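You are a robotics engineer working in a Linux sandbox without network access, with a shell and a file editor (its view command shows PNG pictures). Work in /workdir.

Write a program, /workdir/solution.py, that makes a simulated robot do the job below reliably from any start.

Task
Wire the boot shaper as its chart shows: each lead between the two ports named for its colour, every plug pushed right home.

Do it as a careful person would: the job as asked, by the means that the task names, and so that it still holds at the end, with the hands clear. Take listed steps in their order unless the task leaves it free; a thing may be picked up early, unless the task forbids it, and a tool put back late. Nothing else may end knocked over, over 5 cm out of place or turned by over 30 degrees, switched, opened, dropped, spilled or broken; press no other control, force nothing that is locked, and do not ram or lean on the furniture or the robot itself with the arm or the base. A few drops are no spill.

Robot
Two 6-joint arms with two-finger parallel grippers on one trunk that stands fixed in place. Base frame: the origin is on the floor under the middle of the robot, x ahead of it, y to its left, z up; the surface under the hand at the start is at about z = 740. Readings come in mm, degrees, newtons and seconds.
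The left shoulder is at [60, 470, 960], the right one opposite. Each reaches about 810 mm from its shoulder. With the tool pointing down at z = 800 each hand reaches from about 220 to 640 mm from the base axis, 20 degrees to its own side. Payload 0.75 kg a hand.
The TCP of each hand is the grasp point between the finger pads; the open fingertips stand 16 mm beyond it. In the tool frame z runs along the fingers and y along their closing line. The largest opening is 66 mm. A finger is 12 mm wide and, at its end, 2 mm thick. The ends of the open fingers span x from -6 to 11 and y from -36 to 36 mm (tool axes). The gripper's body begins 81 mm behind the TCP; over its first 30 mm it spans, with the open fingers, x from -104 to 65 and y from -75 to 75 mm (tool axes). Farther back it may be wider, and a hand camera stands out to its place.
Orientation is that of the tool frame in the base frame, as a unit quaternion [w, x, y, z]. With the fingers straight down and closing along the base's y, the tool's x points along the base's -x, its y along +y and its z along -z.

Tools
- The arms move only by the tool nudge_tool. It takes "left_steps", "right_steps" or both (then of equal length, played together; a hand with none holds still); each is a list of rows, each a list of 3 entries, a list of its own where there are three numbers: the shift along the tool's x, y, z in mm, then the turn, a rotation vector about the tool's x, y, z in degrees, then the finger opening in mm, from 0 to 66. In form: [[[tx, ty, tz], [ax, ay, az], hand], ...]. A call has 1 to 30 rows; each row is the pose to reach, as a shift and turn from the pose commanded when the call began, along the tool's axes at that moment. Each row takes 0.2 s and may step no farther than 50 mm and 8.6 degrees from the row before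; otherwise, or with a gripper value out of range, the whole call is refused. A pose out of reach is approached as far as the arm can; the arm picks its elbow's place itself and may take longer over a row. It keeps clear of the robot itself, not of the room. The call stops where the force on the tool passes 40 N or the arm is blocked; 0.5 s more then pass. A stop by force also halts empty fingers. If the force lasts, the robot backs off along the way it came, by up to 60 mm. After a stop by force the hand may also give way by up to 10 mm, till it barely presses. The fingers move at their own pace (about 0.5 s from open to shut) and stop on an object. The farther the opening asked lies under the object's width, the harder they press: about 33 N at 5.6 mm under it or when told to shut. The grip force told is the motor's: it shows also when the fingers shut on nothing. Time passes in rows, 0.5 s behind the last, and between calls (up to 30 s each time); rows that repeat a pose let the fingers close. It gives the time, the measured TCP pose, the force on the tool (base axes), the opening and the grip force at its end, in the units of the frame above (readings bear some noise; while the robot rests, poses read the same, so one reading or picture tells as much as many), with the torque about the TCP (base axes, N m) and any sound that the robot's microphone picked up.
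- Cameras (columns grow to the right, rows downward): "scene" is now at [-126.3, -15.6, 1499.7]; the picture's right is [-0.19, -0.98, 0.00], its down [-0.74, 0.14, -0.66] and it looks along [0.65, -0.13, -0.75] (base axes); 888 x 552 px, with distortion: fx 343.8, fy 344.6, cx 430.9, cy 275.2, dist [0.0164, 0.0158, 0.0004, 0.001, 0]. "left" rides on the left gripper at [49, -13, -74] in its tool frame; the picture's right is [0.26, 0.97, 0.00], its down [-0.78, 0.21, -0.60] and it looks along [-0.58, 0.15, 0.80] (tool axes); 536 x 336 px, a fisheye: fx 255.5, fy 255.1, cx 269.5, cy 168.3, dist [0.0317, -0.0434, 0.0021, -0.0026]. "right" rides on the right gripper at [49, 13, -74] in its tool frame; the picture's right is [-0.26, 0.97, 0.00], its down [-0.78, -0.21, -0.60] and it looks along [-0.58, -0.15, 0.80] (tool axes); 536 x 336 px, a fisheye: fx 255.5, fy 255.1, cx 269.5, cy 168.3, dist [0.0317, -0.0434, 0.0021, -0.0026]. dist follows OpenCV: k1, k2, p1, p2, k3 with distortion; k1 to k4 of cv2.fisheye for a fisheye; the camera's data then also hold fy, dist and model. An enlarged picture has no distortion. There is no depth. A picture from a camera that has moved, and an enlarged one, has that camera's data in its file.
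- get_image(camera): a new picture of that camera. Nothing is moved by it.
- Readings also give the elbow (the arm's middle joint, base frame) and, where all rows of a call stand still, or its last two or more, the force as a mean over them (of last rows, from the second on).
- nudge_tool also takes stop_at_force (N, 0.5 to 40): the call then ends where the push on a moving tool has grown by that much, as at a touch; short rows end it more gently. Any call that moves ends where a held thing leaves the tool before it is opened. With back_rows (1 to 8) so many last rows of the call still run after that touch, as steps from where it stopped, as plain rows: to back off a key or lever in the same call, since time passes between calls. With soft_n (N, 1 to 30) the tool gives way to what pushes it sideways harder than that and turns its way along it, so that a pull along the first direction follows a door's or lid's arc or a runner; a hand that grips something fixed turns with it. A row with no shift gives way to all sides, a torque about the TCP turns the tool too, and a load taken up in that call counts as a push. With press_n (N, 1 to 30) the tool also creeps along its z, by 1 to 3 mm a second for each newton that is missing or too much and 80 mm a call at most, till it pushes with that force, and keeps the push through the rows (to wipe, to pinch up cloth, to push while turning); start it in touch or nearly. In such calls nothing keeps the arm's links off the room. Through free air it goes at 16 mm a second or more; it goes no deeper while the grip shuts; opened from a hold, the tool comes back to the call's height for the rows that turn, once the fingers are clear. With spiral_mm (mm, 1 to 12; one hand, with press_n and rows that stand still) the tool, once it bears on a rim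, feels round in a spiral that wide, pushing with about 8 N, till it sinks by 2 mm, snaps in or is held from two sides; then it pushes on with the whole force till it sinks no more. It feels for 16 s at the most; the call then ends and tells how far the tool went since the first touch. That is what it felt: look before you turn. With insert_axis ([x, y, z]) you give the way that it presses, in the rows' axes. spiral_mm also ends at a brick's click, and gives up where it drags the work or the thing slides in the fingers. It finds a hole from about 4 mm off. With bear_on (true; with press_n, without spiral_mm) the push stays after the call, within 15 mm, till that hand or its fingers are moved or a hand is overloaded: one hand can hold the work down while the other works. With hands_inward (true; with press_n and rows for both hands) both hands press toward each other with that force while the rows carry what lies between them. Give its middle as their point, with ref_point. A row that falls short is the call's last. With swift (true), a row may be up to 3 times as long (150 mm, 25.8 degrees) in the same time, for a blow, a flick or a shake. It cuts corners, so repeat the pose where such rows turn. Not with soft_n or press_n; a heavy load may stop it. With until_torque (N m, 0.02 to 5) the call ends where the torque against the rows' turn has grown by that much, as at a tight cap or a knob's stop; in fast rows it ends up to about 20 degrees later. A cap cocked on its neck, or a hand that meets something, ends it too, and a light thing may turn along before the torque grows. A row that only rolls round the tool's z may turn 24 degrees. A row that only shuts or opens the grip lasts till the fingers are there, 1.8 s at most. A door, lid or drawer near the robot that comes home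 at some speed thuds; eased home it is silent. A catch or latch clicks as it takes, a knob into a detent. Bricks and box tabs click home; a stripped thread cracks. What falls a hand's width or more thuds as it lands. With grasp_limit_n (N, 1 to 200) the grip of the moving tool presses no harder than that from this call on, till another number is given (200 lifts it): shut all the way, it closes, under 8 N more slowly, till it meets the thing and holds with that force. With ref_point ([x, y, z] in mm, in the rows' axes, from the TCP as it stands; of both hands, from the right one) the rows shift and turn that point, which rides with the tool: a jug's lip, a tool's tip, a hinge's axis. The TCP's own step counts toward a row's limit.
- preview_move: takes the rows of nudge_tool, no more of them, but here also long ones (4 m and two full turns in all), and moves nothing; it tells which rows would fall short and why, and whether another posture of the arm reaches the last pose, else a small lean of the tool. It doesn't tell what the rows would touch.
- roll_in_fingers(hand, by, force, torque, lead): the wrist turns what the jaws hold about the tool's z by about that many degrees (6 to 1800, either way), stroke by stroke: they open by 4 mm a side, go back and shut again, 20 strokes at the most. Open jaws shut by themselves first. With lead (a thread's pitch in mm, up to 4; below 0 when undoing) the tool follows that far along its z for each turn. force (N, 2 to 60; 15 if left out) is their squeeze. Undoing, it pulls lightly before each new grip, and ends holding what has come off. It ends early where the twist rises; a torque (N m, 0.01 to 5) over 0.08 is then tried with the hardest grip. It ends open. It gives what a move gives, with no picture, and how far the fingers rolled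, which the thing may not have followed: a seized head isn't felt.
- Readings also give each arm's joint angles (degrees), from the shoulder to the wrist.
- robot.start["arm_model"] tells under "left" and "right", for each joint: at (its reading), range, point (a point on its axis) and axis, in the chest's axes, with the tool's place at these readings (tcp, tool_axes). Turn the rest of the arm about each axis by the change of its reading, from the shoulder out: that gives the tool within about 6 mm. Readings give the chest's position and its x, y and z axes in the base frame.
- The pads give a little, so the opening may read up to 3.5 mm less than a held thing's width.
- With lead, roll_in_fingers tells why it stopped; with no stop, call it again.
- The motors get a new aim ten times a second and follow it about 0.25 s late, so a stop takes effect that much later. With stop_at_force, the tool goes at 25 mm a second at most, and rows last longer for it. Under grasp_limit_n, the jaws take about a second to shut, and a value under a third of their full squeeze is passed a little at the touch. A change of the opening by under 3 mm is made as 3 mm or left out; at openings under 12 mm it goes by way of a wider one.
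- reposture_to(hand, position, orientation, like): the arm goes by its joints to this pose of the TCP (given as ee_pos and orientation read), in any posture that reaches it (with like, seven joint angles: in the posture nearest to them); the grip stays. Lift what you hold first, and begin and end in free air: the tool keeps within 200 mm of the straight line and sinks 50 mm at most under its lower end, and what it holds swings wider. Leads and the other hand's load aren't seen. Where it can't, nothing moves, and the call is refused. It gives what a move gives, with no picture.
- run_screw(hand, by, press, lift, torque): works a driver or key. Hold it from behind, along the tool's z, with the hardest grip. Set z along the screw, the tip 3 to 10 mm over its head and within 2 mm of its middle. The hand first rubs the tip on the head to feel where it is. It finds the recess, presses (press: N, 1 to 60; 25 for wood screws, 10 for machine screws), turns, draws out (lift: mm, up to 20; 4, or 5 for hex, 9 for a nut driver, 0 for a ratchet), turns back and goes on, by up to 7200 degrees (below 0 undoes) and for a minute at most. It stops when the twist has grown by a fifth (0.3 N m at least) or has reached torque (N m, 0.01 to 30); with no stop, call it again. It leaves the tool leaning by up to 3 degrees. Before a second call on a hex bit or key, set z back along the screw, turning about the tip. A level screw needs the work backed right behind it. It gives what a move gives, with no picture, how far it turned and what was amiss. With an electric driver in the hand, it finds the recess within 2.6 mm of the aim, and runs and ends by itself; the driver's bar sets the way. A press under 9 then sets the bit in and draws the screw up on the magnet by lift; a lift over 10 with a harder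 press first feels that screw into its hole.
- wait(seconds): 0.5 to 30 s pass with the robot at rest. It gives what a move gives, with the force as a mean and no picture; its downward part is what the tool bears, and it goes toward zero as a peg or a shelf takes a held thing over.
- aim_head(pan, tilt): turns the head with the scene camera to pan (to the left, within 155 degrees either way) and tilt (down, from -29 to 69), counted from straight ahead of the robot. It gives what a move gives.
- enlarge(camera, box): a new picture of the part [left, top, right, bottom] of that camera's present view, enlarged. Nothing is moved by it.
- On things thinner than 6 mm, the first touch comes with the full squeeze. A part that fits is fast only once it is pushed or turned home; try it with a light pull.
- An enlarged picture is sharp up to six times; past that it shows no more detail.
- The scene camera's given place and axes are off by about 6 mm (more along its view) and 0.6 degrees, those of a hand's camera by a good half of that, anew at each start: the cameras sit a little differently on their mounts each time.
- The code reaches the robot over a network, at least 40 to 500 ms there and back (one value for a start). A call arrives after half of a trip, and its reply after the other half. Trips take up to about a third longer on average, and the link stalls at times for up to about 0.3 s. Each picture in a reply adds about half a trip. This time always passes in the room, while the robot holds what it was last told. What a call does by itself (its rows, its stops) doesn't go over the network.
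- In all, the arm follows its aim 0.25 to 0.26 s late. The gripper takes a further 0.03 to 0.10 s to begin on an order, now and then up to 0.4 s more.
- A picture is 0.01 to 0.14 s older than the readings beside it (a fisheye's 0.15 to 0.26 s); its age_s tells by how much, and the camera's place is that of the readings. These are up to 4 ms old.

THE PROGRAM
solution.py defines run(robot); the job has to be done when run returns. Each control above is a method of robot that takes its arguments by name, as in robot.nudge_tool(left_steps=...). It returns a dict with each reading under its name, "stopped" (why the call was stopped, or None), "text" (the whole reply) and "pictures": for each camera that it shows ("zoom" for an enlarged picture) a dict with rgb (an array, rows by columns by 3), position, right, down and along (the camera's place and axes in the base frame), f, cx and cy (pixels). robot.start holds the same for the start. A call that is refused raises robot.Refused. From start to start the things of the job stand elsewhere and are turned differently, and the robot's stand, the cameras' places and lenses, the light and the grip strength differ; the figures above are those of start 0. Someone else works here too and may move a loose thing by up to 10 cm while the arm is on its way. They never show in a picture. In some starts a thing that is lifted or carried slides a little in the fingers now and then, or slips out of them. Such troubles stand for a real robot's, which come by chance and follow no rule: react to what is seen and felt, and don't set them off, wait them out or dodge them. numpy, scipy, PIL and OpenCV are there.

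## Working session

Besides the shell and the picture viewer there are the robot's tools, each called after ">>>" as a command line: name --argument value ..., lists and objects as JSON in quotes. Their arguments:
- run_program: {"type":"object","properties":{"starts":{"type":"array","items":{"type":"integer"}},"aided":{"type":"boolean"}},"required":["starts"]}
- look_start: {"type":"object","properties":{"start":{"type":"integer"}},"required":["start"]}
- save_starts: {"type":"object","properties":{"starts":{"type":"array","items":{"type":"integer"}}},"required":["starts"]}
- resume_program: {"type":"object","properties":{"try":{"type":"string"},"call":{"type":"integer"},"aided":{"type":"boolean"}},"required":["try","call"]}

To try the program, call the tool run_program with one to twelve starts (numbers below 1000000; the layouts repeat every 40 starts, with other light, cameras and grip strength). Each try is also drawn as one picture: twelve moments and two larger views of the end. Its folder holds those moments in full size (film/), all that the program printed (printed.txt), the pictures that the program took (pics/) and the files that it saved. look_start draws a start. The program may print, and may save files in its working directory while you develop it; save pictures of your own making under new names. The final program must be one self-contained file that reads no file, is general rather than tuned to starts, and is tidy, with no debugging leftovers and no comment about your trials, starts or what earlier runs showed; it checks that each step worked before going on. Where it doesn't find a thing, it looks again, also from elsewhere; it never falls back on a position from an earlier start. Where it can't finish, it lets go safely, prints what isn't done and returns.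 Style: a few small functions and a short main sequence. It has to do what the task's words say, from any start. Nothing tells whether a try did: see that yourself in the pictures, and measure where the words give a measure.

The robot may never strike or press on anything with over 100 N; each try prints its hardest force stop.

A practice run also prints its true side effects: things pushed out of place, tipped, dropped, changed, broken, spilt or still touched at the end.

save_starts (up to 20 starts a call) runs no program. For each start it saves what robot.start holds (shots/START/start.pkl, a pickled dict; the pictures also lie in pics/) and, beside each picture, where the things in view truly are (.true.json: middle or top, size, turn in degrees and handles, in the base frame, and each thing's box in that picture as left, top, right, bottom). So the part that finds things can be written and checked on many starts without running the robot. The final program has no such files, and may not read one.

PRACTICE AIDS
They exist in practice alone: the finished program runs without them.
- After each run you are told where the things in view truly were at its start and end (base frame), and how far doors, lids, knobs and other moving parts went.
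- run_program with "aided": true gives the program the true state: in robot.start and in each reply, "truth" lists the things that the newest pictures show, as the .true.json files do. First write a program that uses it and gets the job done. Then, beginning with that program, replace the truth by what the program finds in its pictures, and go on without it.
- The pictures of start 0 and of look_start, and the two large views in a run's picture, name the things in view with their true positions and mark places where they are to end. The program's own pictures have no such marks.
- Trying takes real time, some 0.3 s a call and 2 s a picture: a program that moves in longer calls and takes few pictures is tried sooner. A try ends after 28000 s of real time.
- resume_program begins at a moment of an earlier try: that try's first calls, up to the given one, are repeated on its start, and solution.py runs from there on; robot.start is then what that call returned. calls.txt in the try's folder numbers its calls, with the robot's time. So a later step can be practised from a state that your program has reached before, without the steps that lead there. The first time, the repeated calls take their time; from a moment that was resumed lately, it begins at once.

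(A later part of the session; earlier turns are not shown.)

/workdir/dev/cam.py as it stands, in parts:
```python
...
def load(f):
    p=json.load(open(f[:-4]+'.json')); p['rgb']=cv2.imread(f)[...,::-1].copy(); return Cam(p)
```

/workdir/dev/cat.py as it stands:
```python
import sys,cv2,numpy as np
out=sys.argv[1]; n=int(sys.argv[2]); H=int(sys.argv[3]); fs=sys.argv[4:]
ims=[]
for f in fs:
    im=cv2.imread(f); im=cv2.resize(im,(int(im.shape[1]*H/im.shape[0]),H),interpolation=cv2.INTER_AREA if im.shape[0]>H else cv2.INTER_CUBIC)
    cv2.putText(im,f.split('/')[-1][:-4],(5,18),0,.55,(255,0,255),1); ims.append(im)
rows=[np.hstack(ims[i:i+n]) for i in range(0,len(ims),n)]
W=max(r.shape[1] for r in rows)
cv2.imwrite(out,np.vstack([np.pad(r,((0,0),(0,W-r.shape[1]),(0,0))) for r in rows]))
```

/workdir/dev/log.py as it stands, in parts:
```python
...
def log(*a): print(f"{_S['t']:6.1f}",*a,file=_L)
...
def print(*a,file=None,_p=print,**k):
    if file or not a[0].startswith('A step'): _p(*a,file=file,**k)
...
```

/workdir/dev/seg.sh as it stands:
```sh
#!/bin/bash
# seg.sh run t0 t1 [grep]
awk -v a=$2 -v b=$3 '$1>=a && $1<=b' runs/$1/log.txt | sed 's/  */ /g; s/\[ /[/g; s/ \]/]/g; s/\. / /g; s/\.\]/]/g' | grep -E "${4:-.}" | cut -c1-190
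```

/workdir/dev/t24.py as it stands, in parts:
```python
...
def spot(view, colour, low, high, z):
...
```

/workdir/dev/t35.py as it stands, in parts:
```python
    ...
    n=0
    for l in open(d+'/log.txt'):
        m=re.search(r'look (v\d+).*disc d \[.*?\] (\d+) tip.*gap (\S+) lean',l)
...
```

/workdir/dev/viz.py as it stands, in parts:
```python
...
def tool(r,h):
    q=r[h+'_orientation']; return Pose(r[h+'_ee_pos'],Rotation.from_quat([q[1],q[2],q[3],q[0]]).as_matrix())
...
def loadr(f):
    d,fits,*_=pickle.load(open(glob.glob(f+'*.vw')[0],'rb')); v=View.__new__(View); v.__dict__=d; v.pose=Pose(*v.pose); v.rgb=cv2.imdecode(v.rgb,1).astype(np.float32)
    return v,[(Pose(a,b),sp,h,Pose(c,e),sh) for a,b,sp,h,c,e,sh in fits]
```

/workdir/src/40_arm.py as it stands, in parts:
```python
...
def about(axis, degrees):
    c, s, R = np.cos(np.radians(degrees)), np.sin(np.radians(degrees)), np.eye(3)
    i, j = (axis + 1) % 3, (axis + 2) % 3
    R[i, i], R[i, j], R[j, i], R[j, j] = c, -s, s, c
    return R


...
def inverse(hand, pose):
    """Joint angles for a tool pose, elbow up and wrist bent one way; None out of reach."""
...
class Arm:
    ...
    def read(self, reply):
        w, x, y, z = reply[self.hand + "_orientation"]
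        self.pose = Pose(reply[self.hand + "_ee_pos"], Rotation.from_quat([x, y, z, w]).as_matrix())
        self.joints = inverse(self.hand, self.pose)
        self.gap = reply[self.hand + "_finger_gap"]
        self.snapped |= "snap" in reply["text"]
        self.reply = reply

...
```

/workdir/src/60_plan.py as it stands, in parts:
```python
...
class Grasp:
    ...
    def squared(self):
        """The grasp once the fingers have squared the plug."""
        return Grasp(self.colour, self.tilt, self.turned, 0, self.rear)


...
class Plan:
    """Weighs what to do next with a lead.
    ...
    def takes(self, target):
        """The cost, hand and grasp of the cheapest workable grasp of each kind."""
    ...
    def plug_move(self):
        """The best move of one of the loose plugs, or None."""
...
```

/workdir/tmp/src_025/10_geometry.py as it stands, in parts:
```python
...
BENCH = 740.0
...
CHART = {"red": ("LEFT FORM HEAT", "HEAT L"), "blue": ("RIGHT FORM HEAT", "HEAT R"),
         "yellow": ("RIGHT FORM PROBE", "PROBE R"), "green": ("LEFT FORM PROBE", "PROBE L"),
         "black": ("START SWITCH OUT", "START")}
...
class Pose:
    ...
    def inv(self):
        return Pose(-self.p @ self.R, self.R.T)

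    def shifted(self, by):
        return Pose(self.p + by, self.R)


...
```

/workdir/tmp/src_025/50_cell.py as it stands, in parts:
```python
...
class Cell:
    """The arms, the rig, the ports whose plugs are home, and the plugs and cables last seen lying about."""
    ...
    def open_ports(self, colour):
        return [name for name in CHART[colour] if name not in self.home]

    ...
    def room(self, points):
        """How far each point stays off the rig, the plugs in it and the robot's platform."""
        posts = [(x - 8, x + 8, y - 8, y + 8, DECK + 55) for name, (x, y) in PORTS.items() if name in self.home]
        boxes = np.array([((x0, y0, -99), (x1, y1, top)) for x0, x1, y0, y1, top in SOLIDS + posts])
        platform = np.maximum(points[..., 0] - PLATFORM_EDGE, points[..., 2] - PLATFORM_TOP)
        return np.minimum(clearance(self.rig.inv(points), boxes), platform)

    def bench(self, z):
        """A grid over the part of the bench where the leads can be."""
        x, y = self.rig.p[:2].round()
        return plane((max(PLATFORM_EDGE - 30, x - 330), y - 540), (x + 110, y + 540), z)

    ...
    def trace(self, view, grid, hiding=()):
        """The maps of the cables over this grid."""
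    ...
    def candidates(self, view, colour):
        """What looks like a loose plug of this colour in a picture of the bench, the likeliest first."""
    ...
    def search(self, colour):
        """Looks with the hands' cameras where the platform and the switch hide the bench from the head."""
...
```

```bash
cd /workdir && cat > dev/replay.py <<'EOF'
# replay(run, t): Cell as at the survey of that time
exec(open('/workdir/dev/viz.py').read())
import re,sys,time
yaw=lambda p:int(np.degrees(np.arctan2(p.R[1,0],p.R[0,0])))
F=lambda p:p and f"({p.p[0]:.0f},{p.p[1]:.0f},{p.p[2]:.0f} y{yaw(p)})"
class Rb: pass
def replay(run,t):
    d='/workdir/runs/'+run; st=min(glob.glob(d+'/state_*'),key=lambda f:abs(float(f.split('_')[-1][:-4])-t)); t=float(st.split('_')[-1][:-4])
    line=next(l for l in open(d+'/log.txt') if ' SURVEY ' in l and float(l.split()[0])>=t-.05); p=line.split()
    rb=Rb(); rb.start=pickle.load(open('/workdir/shots/0/start.pkl','rb')); c=Cell(rb)
    c.home,c.tries,c.shift,c.shifts,rig,_=pickle.load(open(st,'rb'))[:6]; c.rig=Pose(*rig)
    if c.shifts: c.rig=c.rig.shifted(np.median(c.shifts,0)*(1,1,0)-c.shift)
    c.view=loadr(f'{d}/{p[2]}')[0]; col=p[3]
    c.loose={k:c.candidates(c.view,k)[:len(c.open_ports(k))] for k in CHART}; c.cables=c.trace(c.view,c.bench(BENCH+2))
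    c.loose[col]=[Pose((x,y,z),about(2,a)) for x,y,z,a in (map(float,m) for m in re.findall(r'\((-?\d+),(-?\d+),(\d+) y(-?\d+)',line))]
    return c,col
def show(m):
    if m is None: return 'None'
    g=m.grasp; return f"{m.hand} {'CABLE ' if m.by_cable else ''}{F(m.target)} t{g.tilt}/{g.turned} r{g.rear} c{g.cost:.0f} -> {F(m.spot and m.spot@g.squared.tool.inv)} {m.port}"
EOF
cat > tmp/t.py <<'EOF'
exec(open('dev/replay.py').read())
c,col=replay('025_start31',211.9); P=Plan(c,col); plug=c.loose[col][0]
print(c.rig.p,F(plug),c.rig.inv(plug.p),c.room(plug.p),P.anchor)
print([(int(k),h,g.tilt,g.turned,g.rear,int(g.cost)) for k,h,g in P.takes(plug)])
EOF
python tmp/t.py
```

```text
[541.87 -53.78 740.  ] (491,-105,748 y114) [-50.54 -51.54   8.  ] 13.54467491925135 [ 537.01 -346.76  783.  ]
[]
```

```bash
cd /workdir && dev/seg.sh 025_start22 70 250 "SURVEY|PLAN|RECOV|TROUBLE.*no way|sight|down|grip 0 200|!|move" | cut -c1-140 | head -30; echo; dev/seg.sh 025_start22 535 700 "SURVEY|PLAN|RECOV|TROUBLE.*no way|sight|down|grip 0 200|!" | cut -c1-140 | head -22
```

```text
 77.0 SURVEY v014 red (431,340,770 y144 p-0) | true [435, 355, 748]t81 [579, 240, 789]t1
 77.0 PLAN left (431,340,770 y144 p-0) t55/0 c26 -> HEAT L
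 84.8 sight v015 (439,351,752 y167 p-17) d [8.4 11.7 -17.6] [100 99 99]
 87.8 sight v016 (442,353,750 y168 p-9) d [2.6 1.2 -2.5] [100 100 99]
 90.3 move 3 [456.9 333.5 781.2] err [6.5 -13.1 12.4] rot [-1.7 -1.7 -2.5] sag [1.2 -0.3 0.7 0.3 -0.1 -1.6] 
 92.5 move 6 [457.6 333 778.2] err [7.2 -13.6 18.4] rot [-2.4 -2.3 -2.4] sag [1.2 -0.3 0.7 0.3 -0.1 -1.6] touch
 93.8 ! stopped in row 3 (left hand): F passed its limit at 40 N 
 93.8 down [457.9 332.9 778.7] err [7.5 -13.7 19.9] F [-12.3, 5.3, 3.3] dt 3.5 g 37.7
 95.2 grip 0 200 -> 0.0 24.3 [457.8 332.6 778.8]
 95.2 RECOVER Trouble('the fingers closed to 0.0 mm')
 98.6 move 5 [477.6 324 822.3] err [-0.8 11.3 -3.4] rot [1 -0.2 2.4] sag [1.2 -0.3 0.7 0.3 -0.1 -1.6] touch
 104.7 SURVEY v017 red (436,345,770 y144 p-0) | true [434, 353, 749]t80 [579, 240, 789]t1
 104.7 PLAN left (436,345,770 y144 p-0) t55/0 c36 -> HEAT L
 112.5 move 19 [458.8 296.2 840.4] err [-0.7 12.5 -12] rot [1.8 0.8 2.2] sag [1.2 -1.3 0.3 0.3 -0.1 -1.6] 
 112.5 sight v018 (439,351,750 y165 p-11) d [2.9 6.4 -19.2] [100 98 98]
 115.3 move 5 [457.3 328.4 798.6] err [0 -4.8 6.9] rot [-0.4 -0.3 -1] sag [1.7 -0.7 0.3 0.3 -0.3 -2] 
 115.3 sight v019 (447,322,748 y151 p-1) d [9 -29.1 -2.3] [98 99 99]
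 117.5 ! stopped in row 5 (left hand): F passed its limit at 57 N 
 117.5 RECOVER Trouble('the left arm was held up: stopped in row 5 (left hand): the force on the tool passed its limit at 57 N (the readings
 120.9 move 5 [488.3 319.2 838.2] err [6.1 13.5 -0.3] rot [0.4 -1.7 2.8] sag [1.7 -0.7 0.3 0.3 -0.3 -2] touch
 127.0 SURVEY v020 red (457,324,748 y150 p0) | true [441, 327, 747]t90 [579, 240, 789]t1
 127.0 PLAN left (457,324,748 y150 p0) t90/0 c0 -> (463,375,748 y105 p4) HEAT L
 134.0 move 16 [462.9 334.8 842.1] err [1 13.3 -6.4] rot [0.3 0.6 3.3] sag [1.7 -1 -0.2 0.3 -0.3 -2] 
 134.0 sight v021 (448,321,747 y152 p-1) d [-8.4 -3.6 -0.8] [100 99 96]
 136.6 move 4 [455.9 329.7 789.6] err [2.3 11.6 -3.1] rot [0.1 0.2 3.9] sag [0.5 -1.2 -0.4 0.3 -0 -0.4] 
 136.6 sight v022 (449,323,747 y153 p0) d [1.1 1.8 0.2] [100 99 99]
 143.7 down [456.8 320.9 756.5] err [2 1 -1.4] F [-8.5, 5.2, 13.6] dt 5.0 g 28.9
 145.2 grip 0 200 -> 13.9 32.0 [456.1 318.2 756.5]
 159.3 down [460.9 362.1 753.5] err [2.2 -0.2 -2.7] F [-10.2, 5.6, 7.6] dt 5.4 g 14.6
 160.5 grip 0 200 -> 13.9 31.2 [461 362 753.5]

 540.3 SURVEY v082 green (534,-146,746 y-108 p0) | true [531, -149, 746]t90 [582, 6, 797]t0
 540.3 PLAN right (534,-146,746 y-108 p0) t55/180 c71 -> (410,71,746 y-150 p0) 
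 556.0 sight v083 (539,-155,745 y-109 p-3) d [5 -9.6 -1.1] [99 91 88]
 558.9 sight v084 (538,-154,746 y-109 p-5) d [-1 1.5 0.9] [99 97 86]
 561.2 ! stopped in row 4 (right hand): F passed its limit at 40 N 
 561.2 RECOVER Trouble('the right arm was held up: stopped in row 4 (right hand): the force on the tool passed its limit at 40 N (the readin
 578.1 SURVEY v085 green (534,-146,746 y-108 p0) | true [531, -149, 746]t90 [582, 6, 797]t0
 578.1 PLAN right (534,-146,746 y-108 p0) t55/180 c71 -> (410,71,746 y-150 p0) 
 594.0 sight v086 (538,-156,745 y-109 p-3) d [4.6 -9.8 -0.9] [99 93 85]
 597.0 sight v087 (538,-154,746 y-109 p-5) d [-0.7 1.4 0.7] [100 96 86]
 599.4 ! stopped in row 4 (right hand): F passed its limit at 40 N 
 599.4 RECOVER Trouble('the right arm was held up: stopped in row 4 (right hand): the force on the tool passed its limit at 40 N (the readin
 616.6 SURVEY v088 green (534,-146,746 y-108 p0) | true [531, -149, 746]t90 [582, 6, 797]t0
 616.6 PLAN right (534,-146,746 y-108 p0) t55/180 c71 -> (410,71,746 y-150 p0) 
 632.3 sight v089 (539,-155,745 y-109 p-3) d [5 -9.7 -0.8] [99 93 90]
 635.3 sight v090 (538,-154,746 y-109 p-5) d [-0.7 1.4 0.6] [99 96 86]
 637.7 ! stopped in row 4 (right hand): F passed its limit at 40 N 
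 637.7 RECOVER Trouble('the right arm was held up: stopped in row 4 (right hand): the force on the tool passed its limit at 40 N (the readin
```

```bash
cd /workdir && R=runs/025_start22; python dev/cat.py tmp/a.png 4 330 $R/v014*.jpg $R/v015*.jpg $R/v016*.jpg $R/v019*.jpg $R/v082*.jpg $R/v083*.jpg $R/v084*.jpg; grep -n "117.5\|561.2\|93.8" $R/calls.txt | cut -c1-200; cat > tmp/t.py <<'EOF'
exec(open('dev/replay.py').read())
c,col=replay('025_start22',540.3); P=Plan(c,col); plug=c.loose[col][0]
print(c.rig.p,F(plug),c.rig.inv(plug.p),c.room(plug.p),P.anchor)
for k,h,g in P.takes(plug):
    t=plug@g.tool; r=c.room(t(g.points))-g.margins
    print(int(k),h,g.tilt,g.turned,g.rear,int(g.cost),inverse(h,t).astype(int),'room %.0f'%r.min(),g.points[r.argmin()])
c,col=replay('025_start22',77); P=Plan(c,col); plug=c.loose[col][0]; m=P.plug_move(); print(show(m)); t=plug@m.grasp.tool; r=c.room(t(m.grasp.points))-m.grasp.margins; print(inverse(m.hand,t),r.min(),m.grasp.points[r.argmin()],c.rig.p)
EOF
python tmp/t.py
```

```text
52:52 93.8 s nudge_tool
64:64 117.5 s nudge_tool
313:313 561.2 s nudge_tool
[585.74 -49.11 740.  ] (534,-146,746 y-108) [-52.33 -96.58   6.  ] 15.33285024831298 [585.4    7.39 783.  ]
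283 right 72 180 3 71 [  44   49   77  -45   43 -150] room -4 [ 8.   20.39 16.  ]
291 right 55 180 3 71 [  43   45   94  -85   25 -111] room -4 [ 8.   20.39 16.  ]
243 right 90 0 3 45 [ 43  51  71 -36  47  -4] room -3 [ -5.5 -20.5   6. ]
305 right 90 180 3 58 [ 41  47  81 -37  35 162] room -5 [ 8.   17.82 16.  ]
left (431,340,770 y144) t55/0 r3 c26 -> None HEAT L
[-29.93  44.95  83.7   19.97  81.41  27.72] 21.98678173680935 [-112.    23.  -113.5] [589.56 -51.47 740.  ]
```

View /workdir/tmp/a.png

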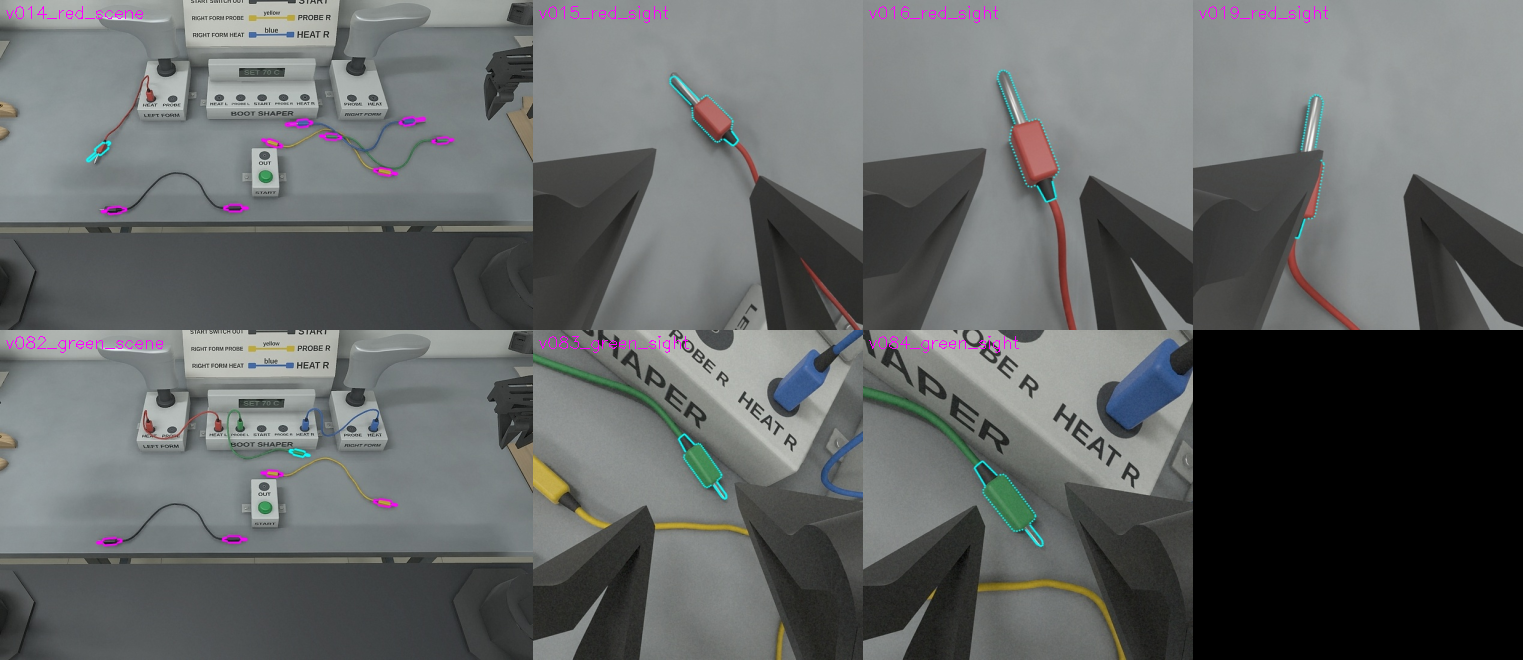

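```bash
cd /workdir && cat > dev/picks.py <<'EOF'
import sys,re
# picks of pitched plugs: head pose, truth tilt, hand sights, down err, grip, first held
for d in sys.argv[2:]:
    cur=None
    def out():
        if cur and (sys.argv[1]=='all' or cur['t']<int(sys.argv[1]) or cur['z']>755): print(d[-2:],cur['s'])
    for l in open(d+'/log.txt'):
        p=l.split()
        if len(p)<2: continue
        if p[1]=='SURVEY': out(); cur=None; tr=[tuple(map(int,m)) for m in re.findall(r'\[(-?\d+), (-?\d+), (\d+)\]t(\d+)',l)]; col=p[3]
        if p[1]=='PLAN' and 'CABLE' not in l and tr:
            x,y,z,a=map(int,re.search(r'\((-?\d+),(-?\d+),(\d+) y(-?\d+)',l).groups()); t=min(tr,key=lambda t:abs(t[0]-x)+abs(t[1]-y))
            cur=dict(t=t[3],z=z,s=f"{p[0][:-2]} {col[:3]} z{z} y{a} true z{t[2]} t{t[3]} "+re.search(r't\d+/\S+',l).group(0)+(' P' if l.count('(')>1 else ''),n=0)
        if cur is None or cur['n']>=9: continue
        if p[1]=='sight': cur['s']+=' s'+re.search(r',(\d+ y\S+ p\S+)\)',l).group(1).replace(' ','')
        if p[1]=='down' and cur['n']==0: cur['s']+=' dz'+re.search(r'err \[.*?(\S+) *\]',l).group(1); cur['n']=1
        if p[1]=='held': cur['s']+=' H'+p[3][0]+re.sub(' +',' ',re.search(r'pad (.*tilt \d+)',l).group(1)); cur['n']+=4
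        if p[1]=='RECOVER': cur['s']+=' X'+l.split("'")[1][:22]; cur['n']=9
    out()
EOF
python dev/picks.py 72 runs/025_* runs/024_* | cut -c1-190
```

```text
t0 257 yel z759 y150 true z750 t70 t55/0 s749y149p-25 s754y143p-39 dz-13.5 HT[-9.9 -0.7 6.3] tilt 48
t0 433 gre z759 y-156 true z756 t55 t72/180 P s757y-156p-6 s765y-159p-24 dz-20.4
t0 498 gre z746 y144 true z752 t66 t90/0 P s754y132p-46 s749y132p-22 dz-4.8 HT[-12.4 2. -6.8] tilt 59
12 562 bla z746 y180 true z797 t1 t72/0r45 P s743y168p7 s754y167p-1 Xit is not where it was
12 589 bla z746 y180 true z797 t1 t72/0r45 P s748y168p6 s764y167p-1 Xit is not where it was
22 77 red z770 y144 true z748 t81 t55/0 s752y167p-17 s750y168p-9 dz19.9 Xthe fingers closed to 
22 104 red z770 y144 true z749 t80 t55/0 s750y165p-11 s748y151p-1 Xthe left arm was held 
22 402 blu z790 y120 true z792 t90 t90/0 P s788y118p-0 s789y118p-1 dz2.7 HT[-8.3 0.1 2.4] tilt 52
31 410 yel z746 y-156 true z750 t71 t55/0 s749y-138p-21 s745y-138p-21 dz-0.8 HT[-5.9 0.2 -1. ] tilt 38
36 456 yel z746 y-150 true z753 t62 t90/0 P s757y-135p-3 s762y-132p-2 dz-16.7 HF[-9.7 0.8 -6.8] tilt 71 HF[-9.7 1. -6.9] tilt 71
t5 697 gre z746 y-126 true z750 t69 t55/0 s751y-117p-23 s751y-117p-23 dz-8.8 HT[-3.9 -2. -7.4] tilt 45 Xthe plug slipped out o
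t5 818 gre z802 y156 true z804 t3 t90/0 P s804y170p5 s803y173p12 dz-9.1 Xthe left arm was held 
t5 857 gre z802 y150 true z804 t4 t90/0 P s812y153p-48 s811y151p-1 dz-18.1 HF[12.1 -0.3 -1.6] tilt 20 HF[12.1 -0.3 -1.7] tilt 19
t5 1059 gre z746 y150 true z750 t69 t90/0 P s751y133p-24 s750y133p-23 dz-6.4 HT[-3. 0.2 -5.1] tilt 66
t9 481 yel z759 y120 true z748 t83 t55/0 s758y137p-18 s752y138p-14 dz2.1 HT[-1.9 -0.3 8.1] tilt 49
t9 926 gre z789 y108 true z791 t90 t72/0r45 P s800y107p-2 s799y109p-0 dz-1.9
t0 290 gre z746 y180 true z759 t46 t72/180 P s757y176p-3 s761y170p-29 Xit is not where it was
```

```bash
cd /workdir && dev/seg.sh 025_start12 465 800 "SURVEY|SEARCH|conf|PLAN|RECOV|TROUBLE.*no way|sight|cable v|!" | cut -c1-170 | head -30; R=runs/025_start12; python dev/cat.py tmp/a.png 3 400 $(dev/seg.sh 025_start12 465 640 "SURVEY|sight" | awk '{print "runs/025_start12/"$3"*.jpg"}' | sed -n '1p;4p;5p;6p;10p;11p')
```

```text
 469.6 SURVEY v058 black (237,515,746 y78 p0) | true [239, 516, 746]t90
 469.6 conf (236,514,747 y78 p0)3.3/0.81 (236,511,746 y-114 p0)2.0/0.49 (232,482,742 y-90 p0)2.3/0.27 (243,462,750 y126 p0)1.5/0.35 (238,140,748 y24 p0)1.9/0.26 (244,143,
 469.6 PLAN left (237,515,746 y78 p0) t90/0 c45 -> (314,522,746 y77 p4) START SWITCH OUT
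 483.2 sight v059 (245,513,762 y97 p-25) d [8 -2.1 16.4] [91 84 99]
 486.6 sight v060 (244,515,761 y96 p-33) d [-0.9 2.4 -1.1] [91 84 98]
 546.5 ! heard: snap
 562.9 SURVEY v068 black (275,144,746 y180 p0) | true [294, 100, 797]t1 [200, 194, 746]t90
 562.9 conf (247,146,752 y-24 p0)2.7/0.57 (236,144,762 y-12 p-40)2.8/0.64 (237,156,744 y162 p0)2.0/0.30 (240,142,765 y168 p-40)2.9/0.70 (277,145,742 y180 p0)3.5/0.81 (268
 562.9 PLAN left (275,144,746 y180 p0) t72/0r45 c89 -> (292,283,746 y117 p-0) 
 573.9 sight v069 (269,151,743 y168 p7) d [-6.1 6.4 -3.5] [47 69 75]
 577.5 sight v070 (300,140,754 y167 p-1) d [30.6 -11 11.8] [64 84 -19]
 577.5 RECOVER Trouble('it is not where it was seen')
 589.9 SURVEY v071 black (264,142,759 y174 p-0) | true [294, 100, 797]t1 [200, 194, 746]t90
 589.9 conf (247,146,752 y-24 p0)2.7/0.58 (236,144,762 y-12 p-40)2.8/0.64 (237,156,744 y162 p0)2.0/0.29 (240,142,765 y168 p-40)3.0/0.72 (277,145,742 y180 p0)3.5/0.82 (267
 589.9 TROUBLE Trouble('no way to take the black lead')
 589.9 SURVEY v072 black (264,142,759 y174 p-0) | true [294, 100, 797]t1 [200, 194, 746]t90
 589.9 conf (247,146,752 y-24 p0)2.7/0.57 (236,144,762 y-12 p-40)2.8/0.63 (237,156,744 y162 p0)2.0/0.30 (240,142,765 y168 p-40)2.9/0.69 (277,145,742 y180 p0)3.4/0.82 (267
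 589.9 TROUBLE Trouble('no way to take the black lead')
 589.9 SURVEY v073 black (275,144,746 y180 p0) | true [294, 100, 797]t1 [200, 194, 746]t90
 589.9 conf (247,146,752 y-24 p0)2.7/0.58 (236,144,762 y-12 p-40)2.8/0.63 (237,156,744 y162 p0)2.0/0.29 (240,142,765 y168 p-40)2.9/0.70 (208,496,745 y42 p0)1.7/0.12 (202,
 589.9 PLAN left (275,144,746 y180 p0) t72/0r45 c89 -> (292,283,746 y117 p-0) 
 611.7 sight v074 (265,151,748 y168 p6) d [-10 7 2.3] [43 77 89]
 615.0 sight v075 (299,139,764 y167 p-1) d [33.5 -12.1 15.3] [66 81 -56]
 615.0 RECOVER Trouble('it is not where it was seen')
 627.3 SURVEY v076 black (243,143,759 y168 p-0) | true [294, 100, 797]t1 [200, 194, 746]t90
 627.3 conf (247,146,752 y-24 p0)2.7/0.58 (236,144,762 y-12 p-40)2.8/0.63 (237,156,744 y162 p0)1.9/0.29 (240,142,765 y168 p-40)3.0/0.73
 627.3 TROUBLE Trouble('no way to take the black lead')
 627.3 SURVEY v077 black | true [294, 100, 797]t1 [200, 194, 746]t90
 627.3 conf (247,146,752 y-24 p0)2.7/0.58 (236,144,762 y-12 p-40)2.7/0.63 (237,156,744 y162 p0)2.0/0.30 (240,142,765 y168 p-40)2.9/0.69 (208,498,745 y48 p0)1.8/0.13 (202,
 643.9 SEARCH v078 black | true [294, 100, 797]t1 [200, 194, 746]t90
```

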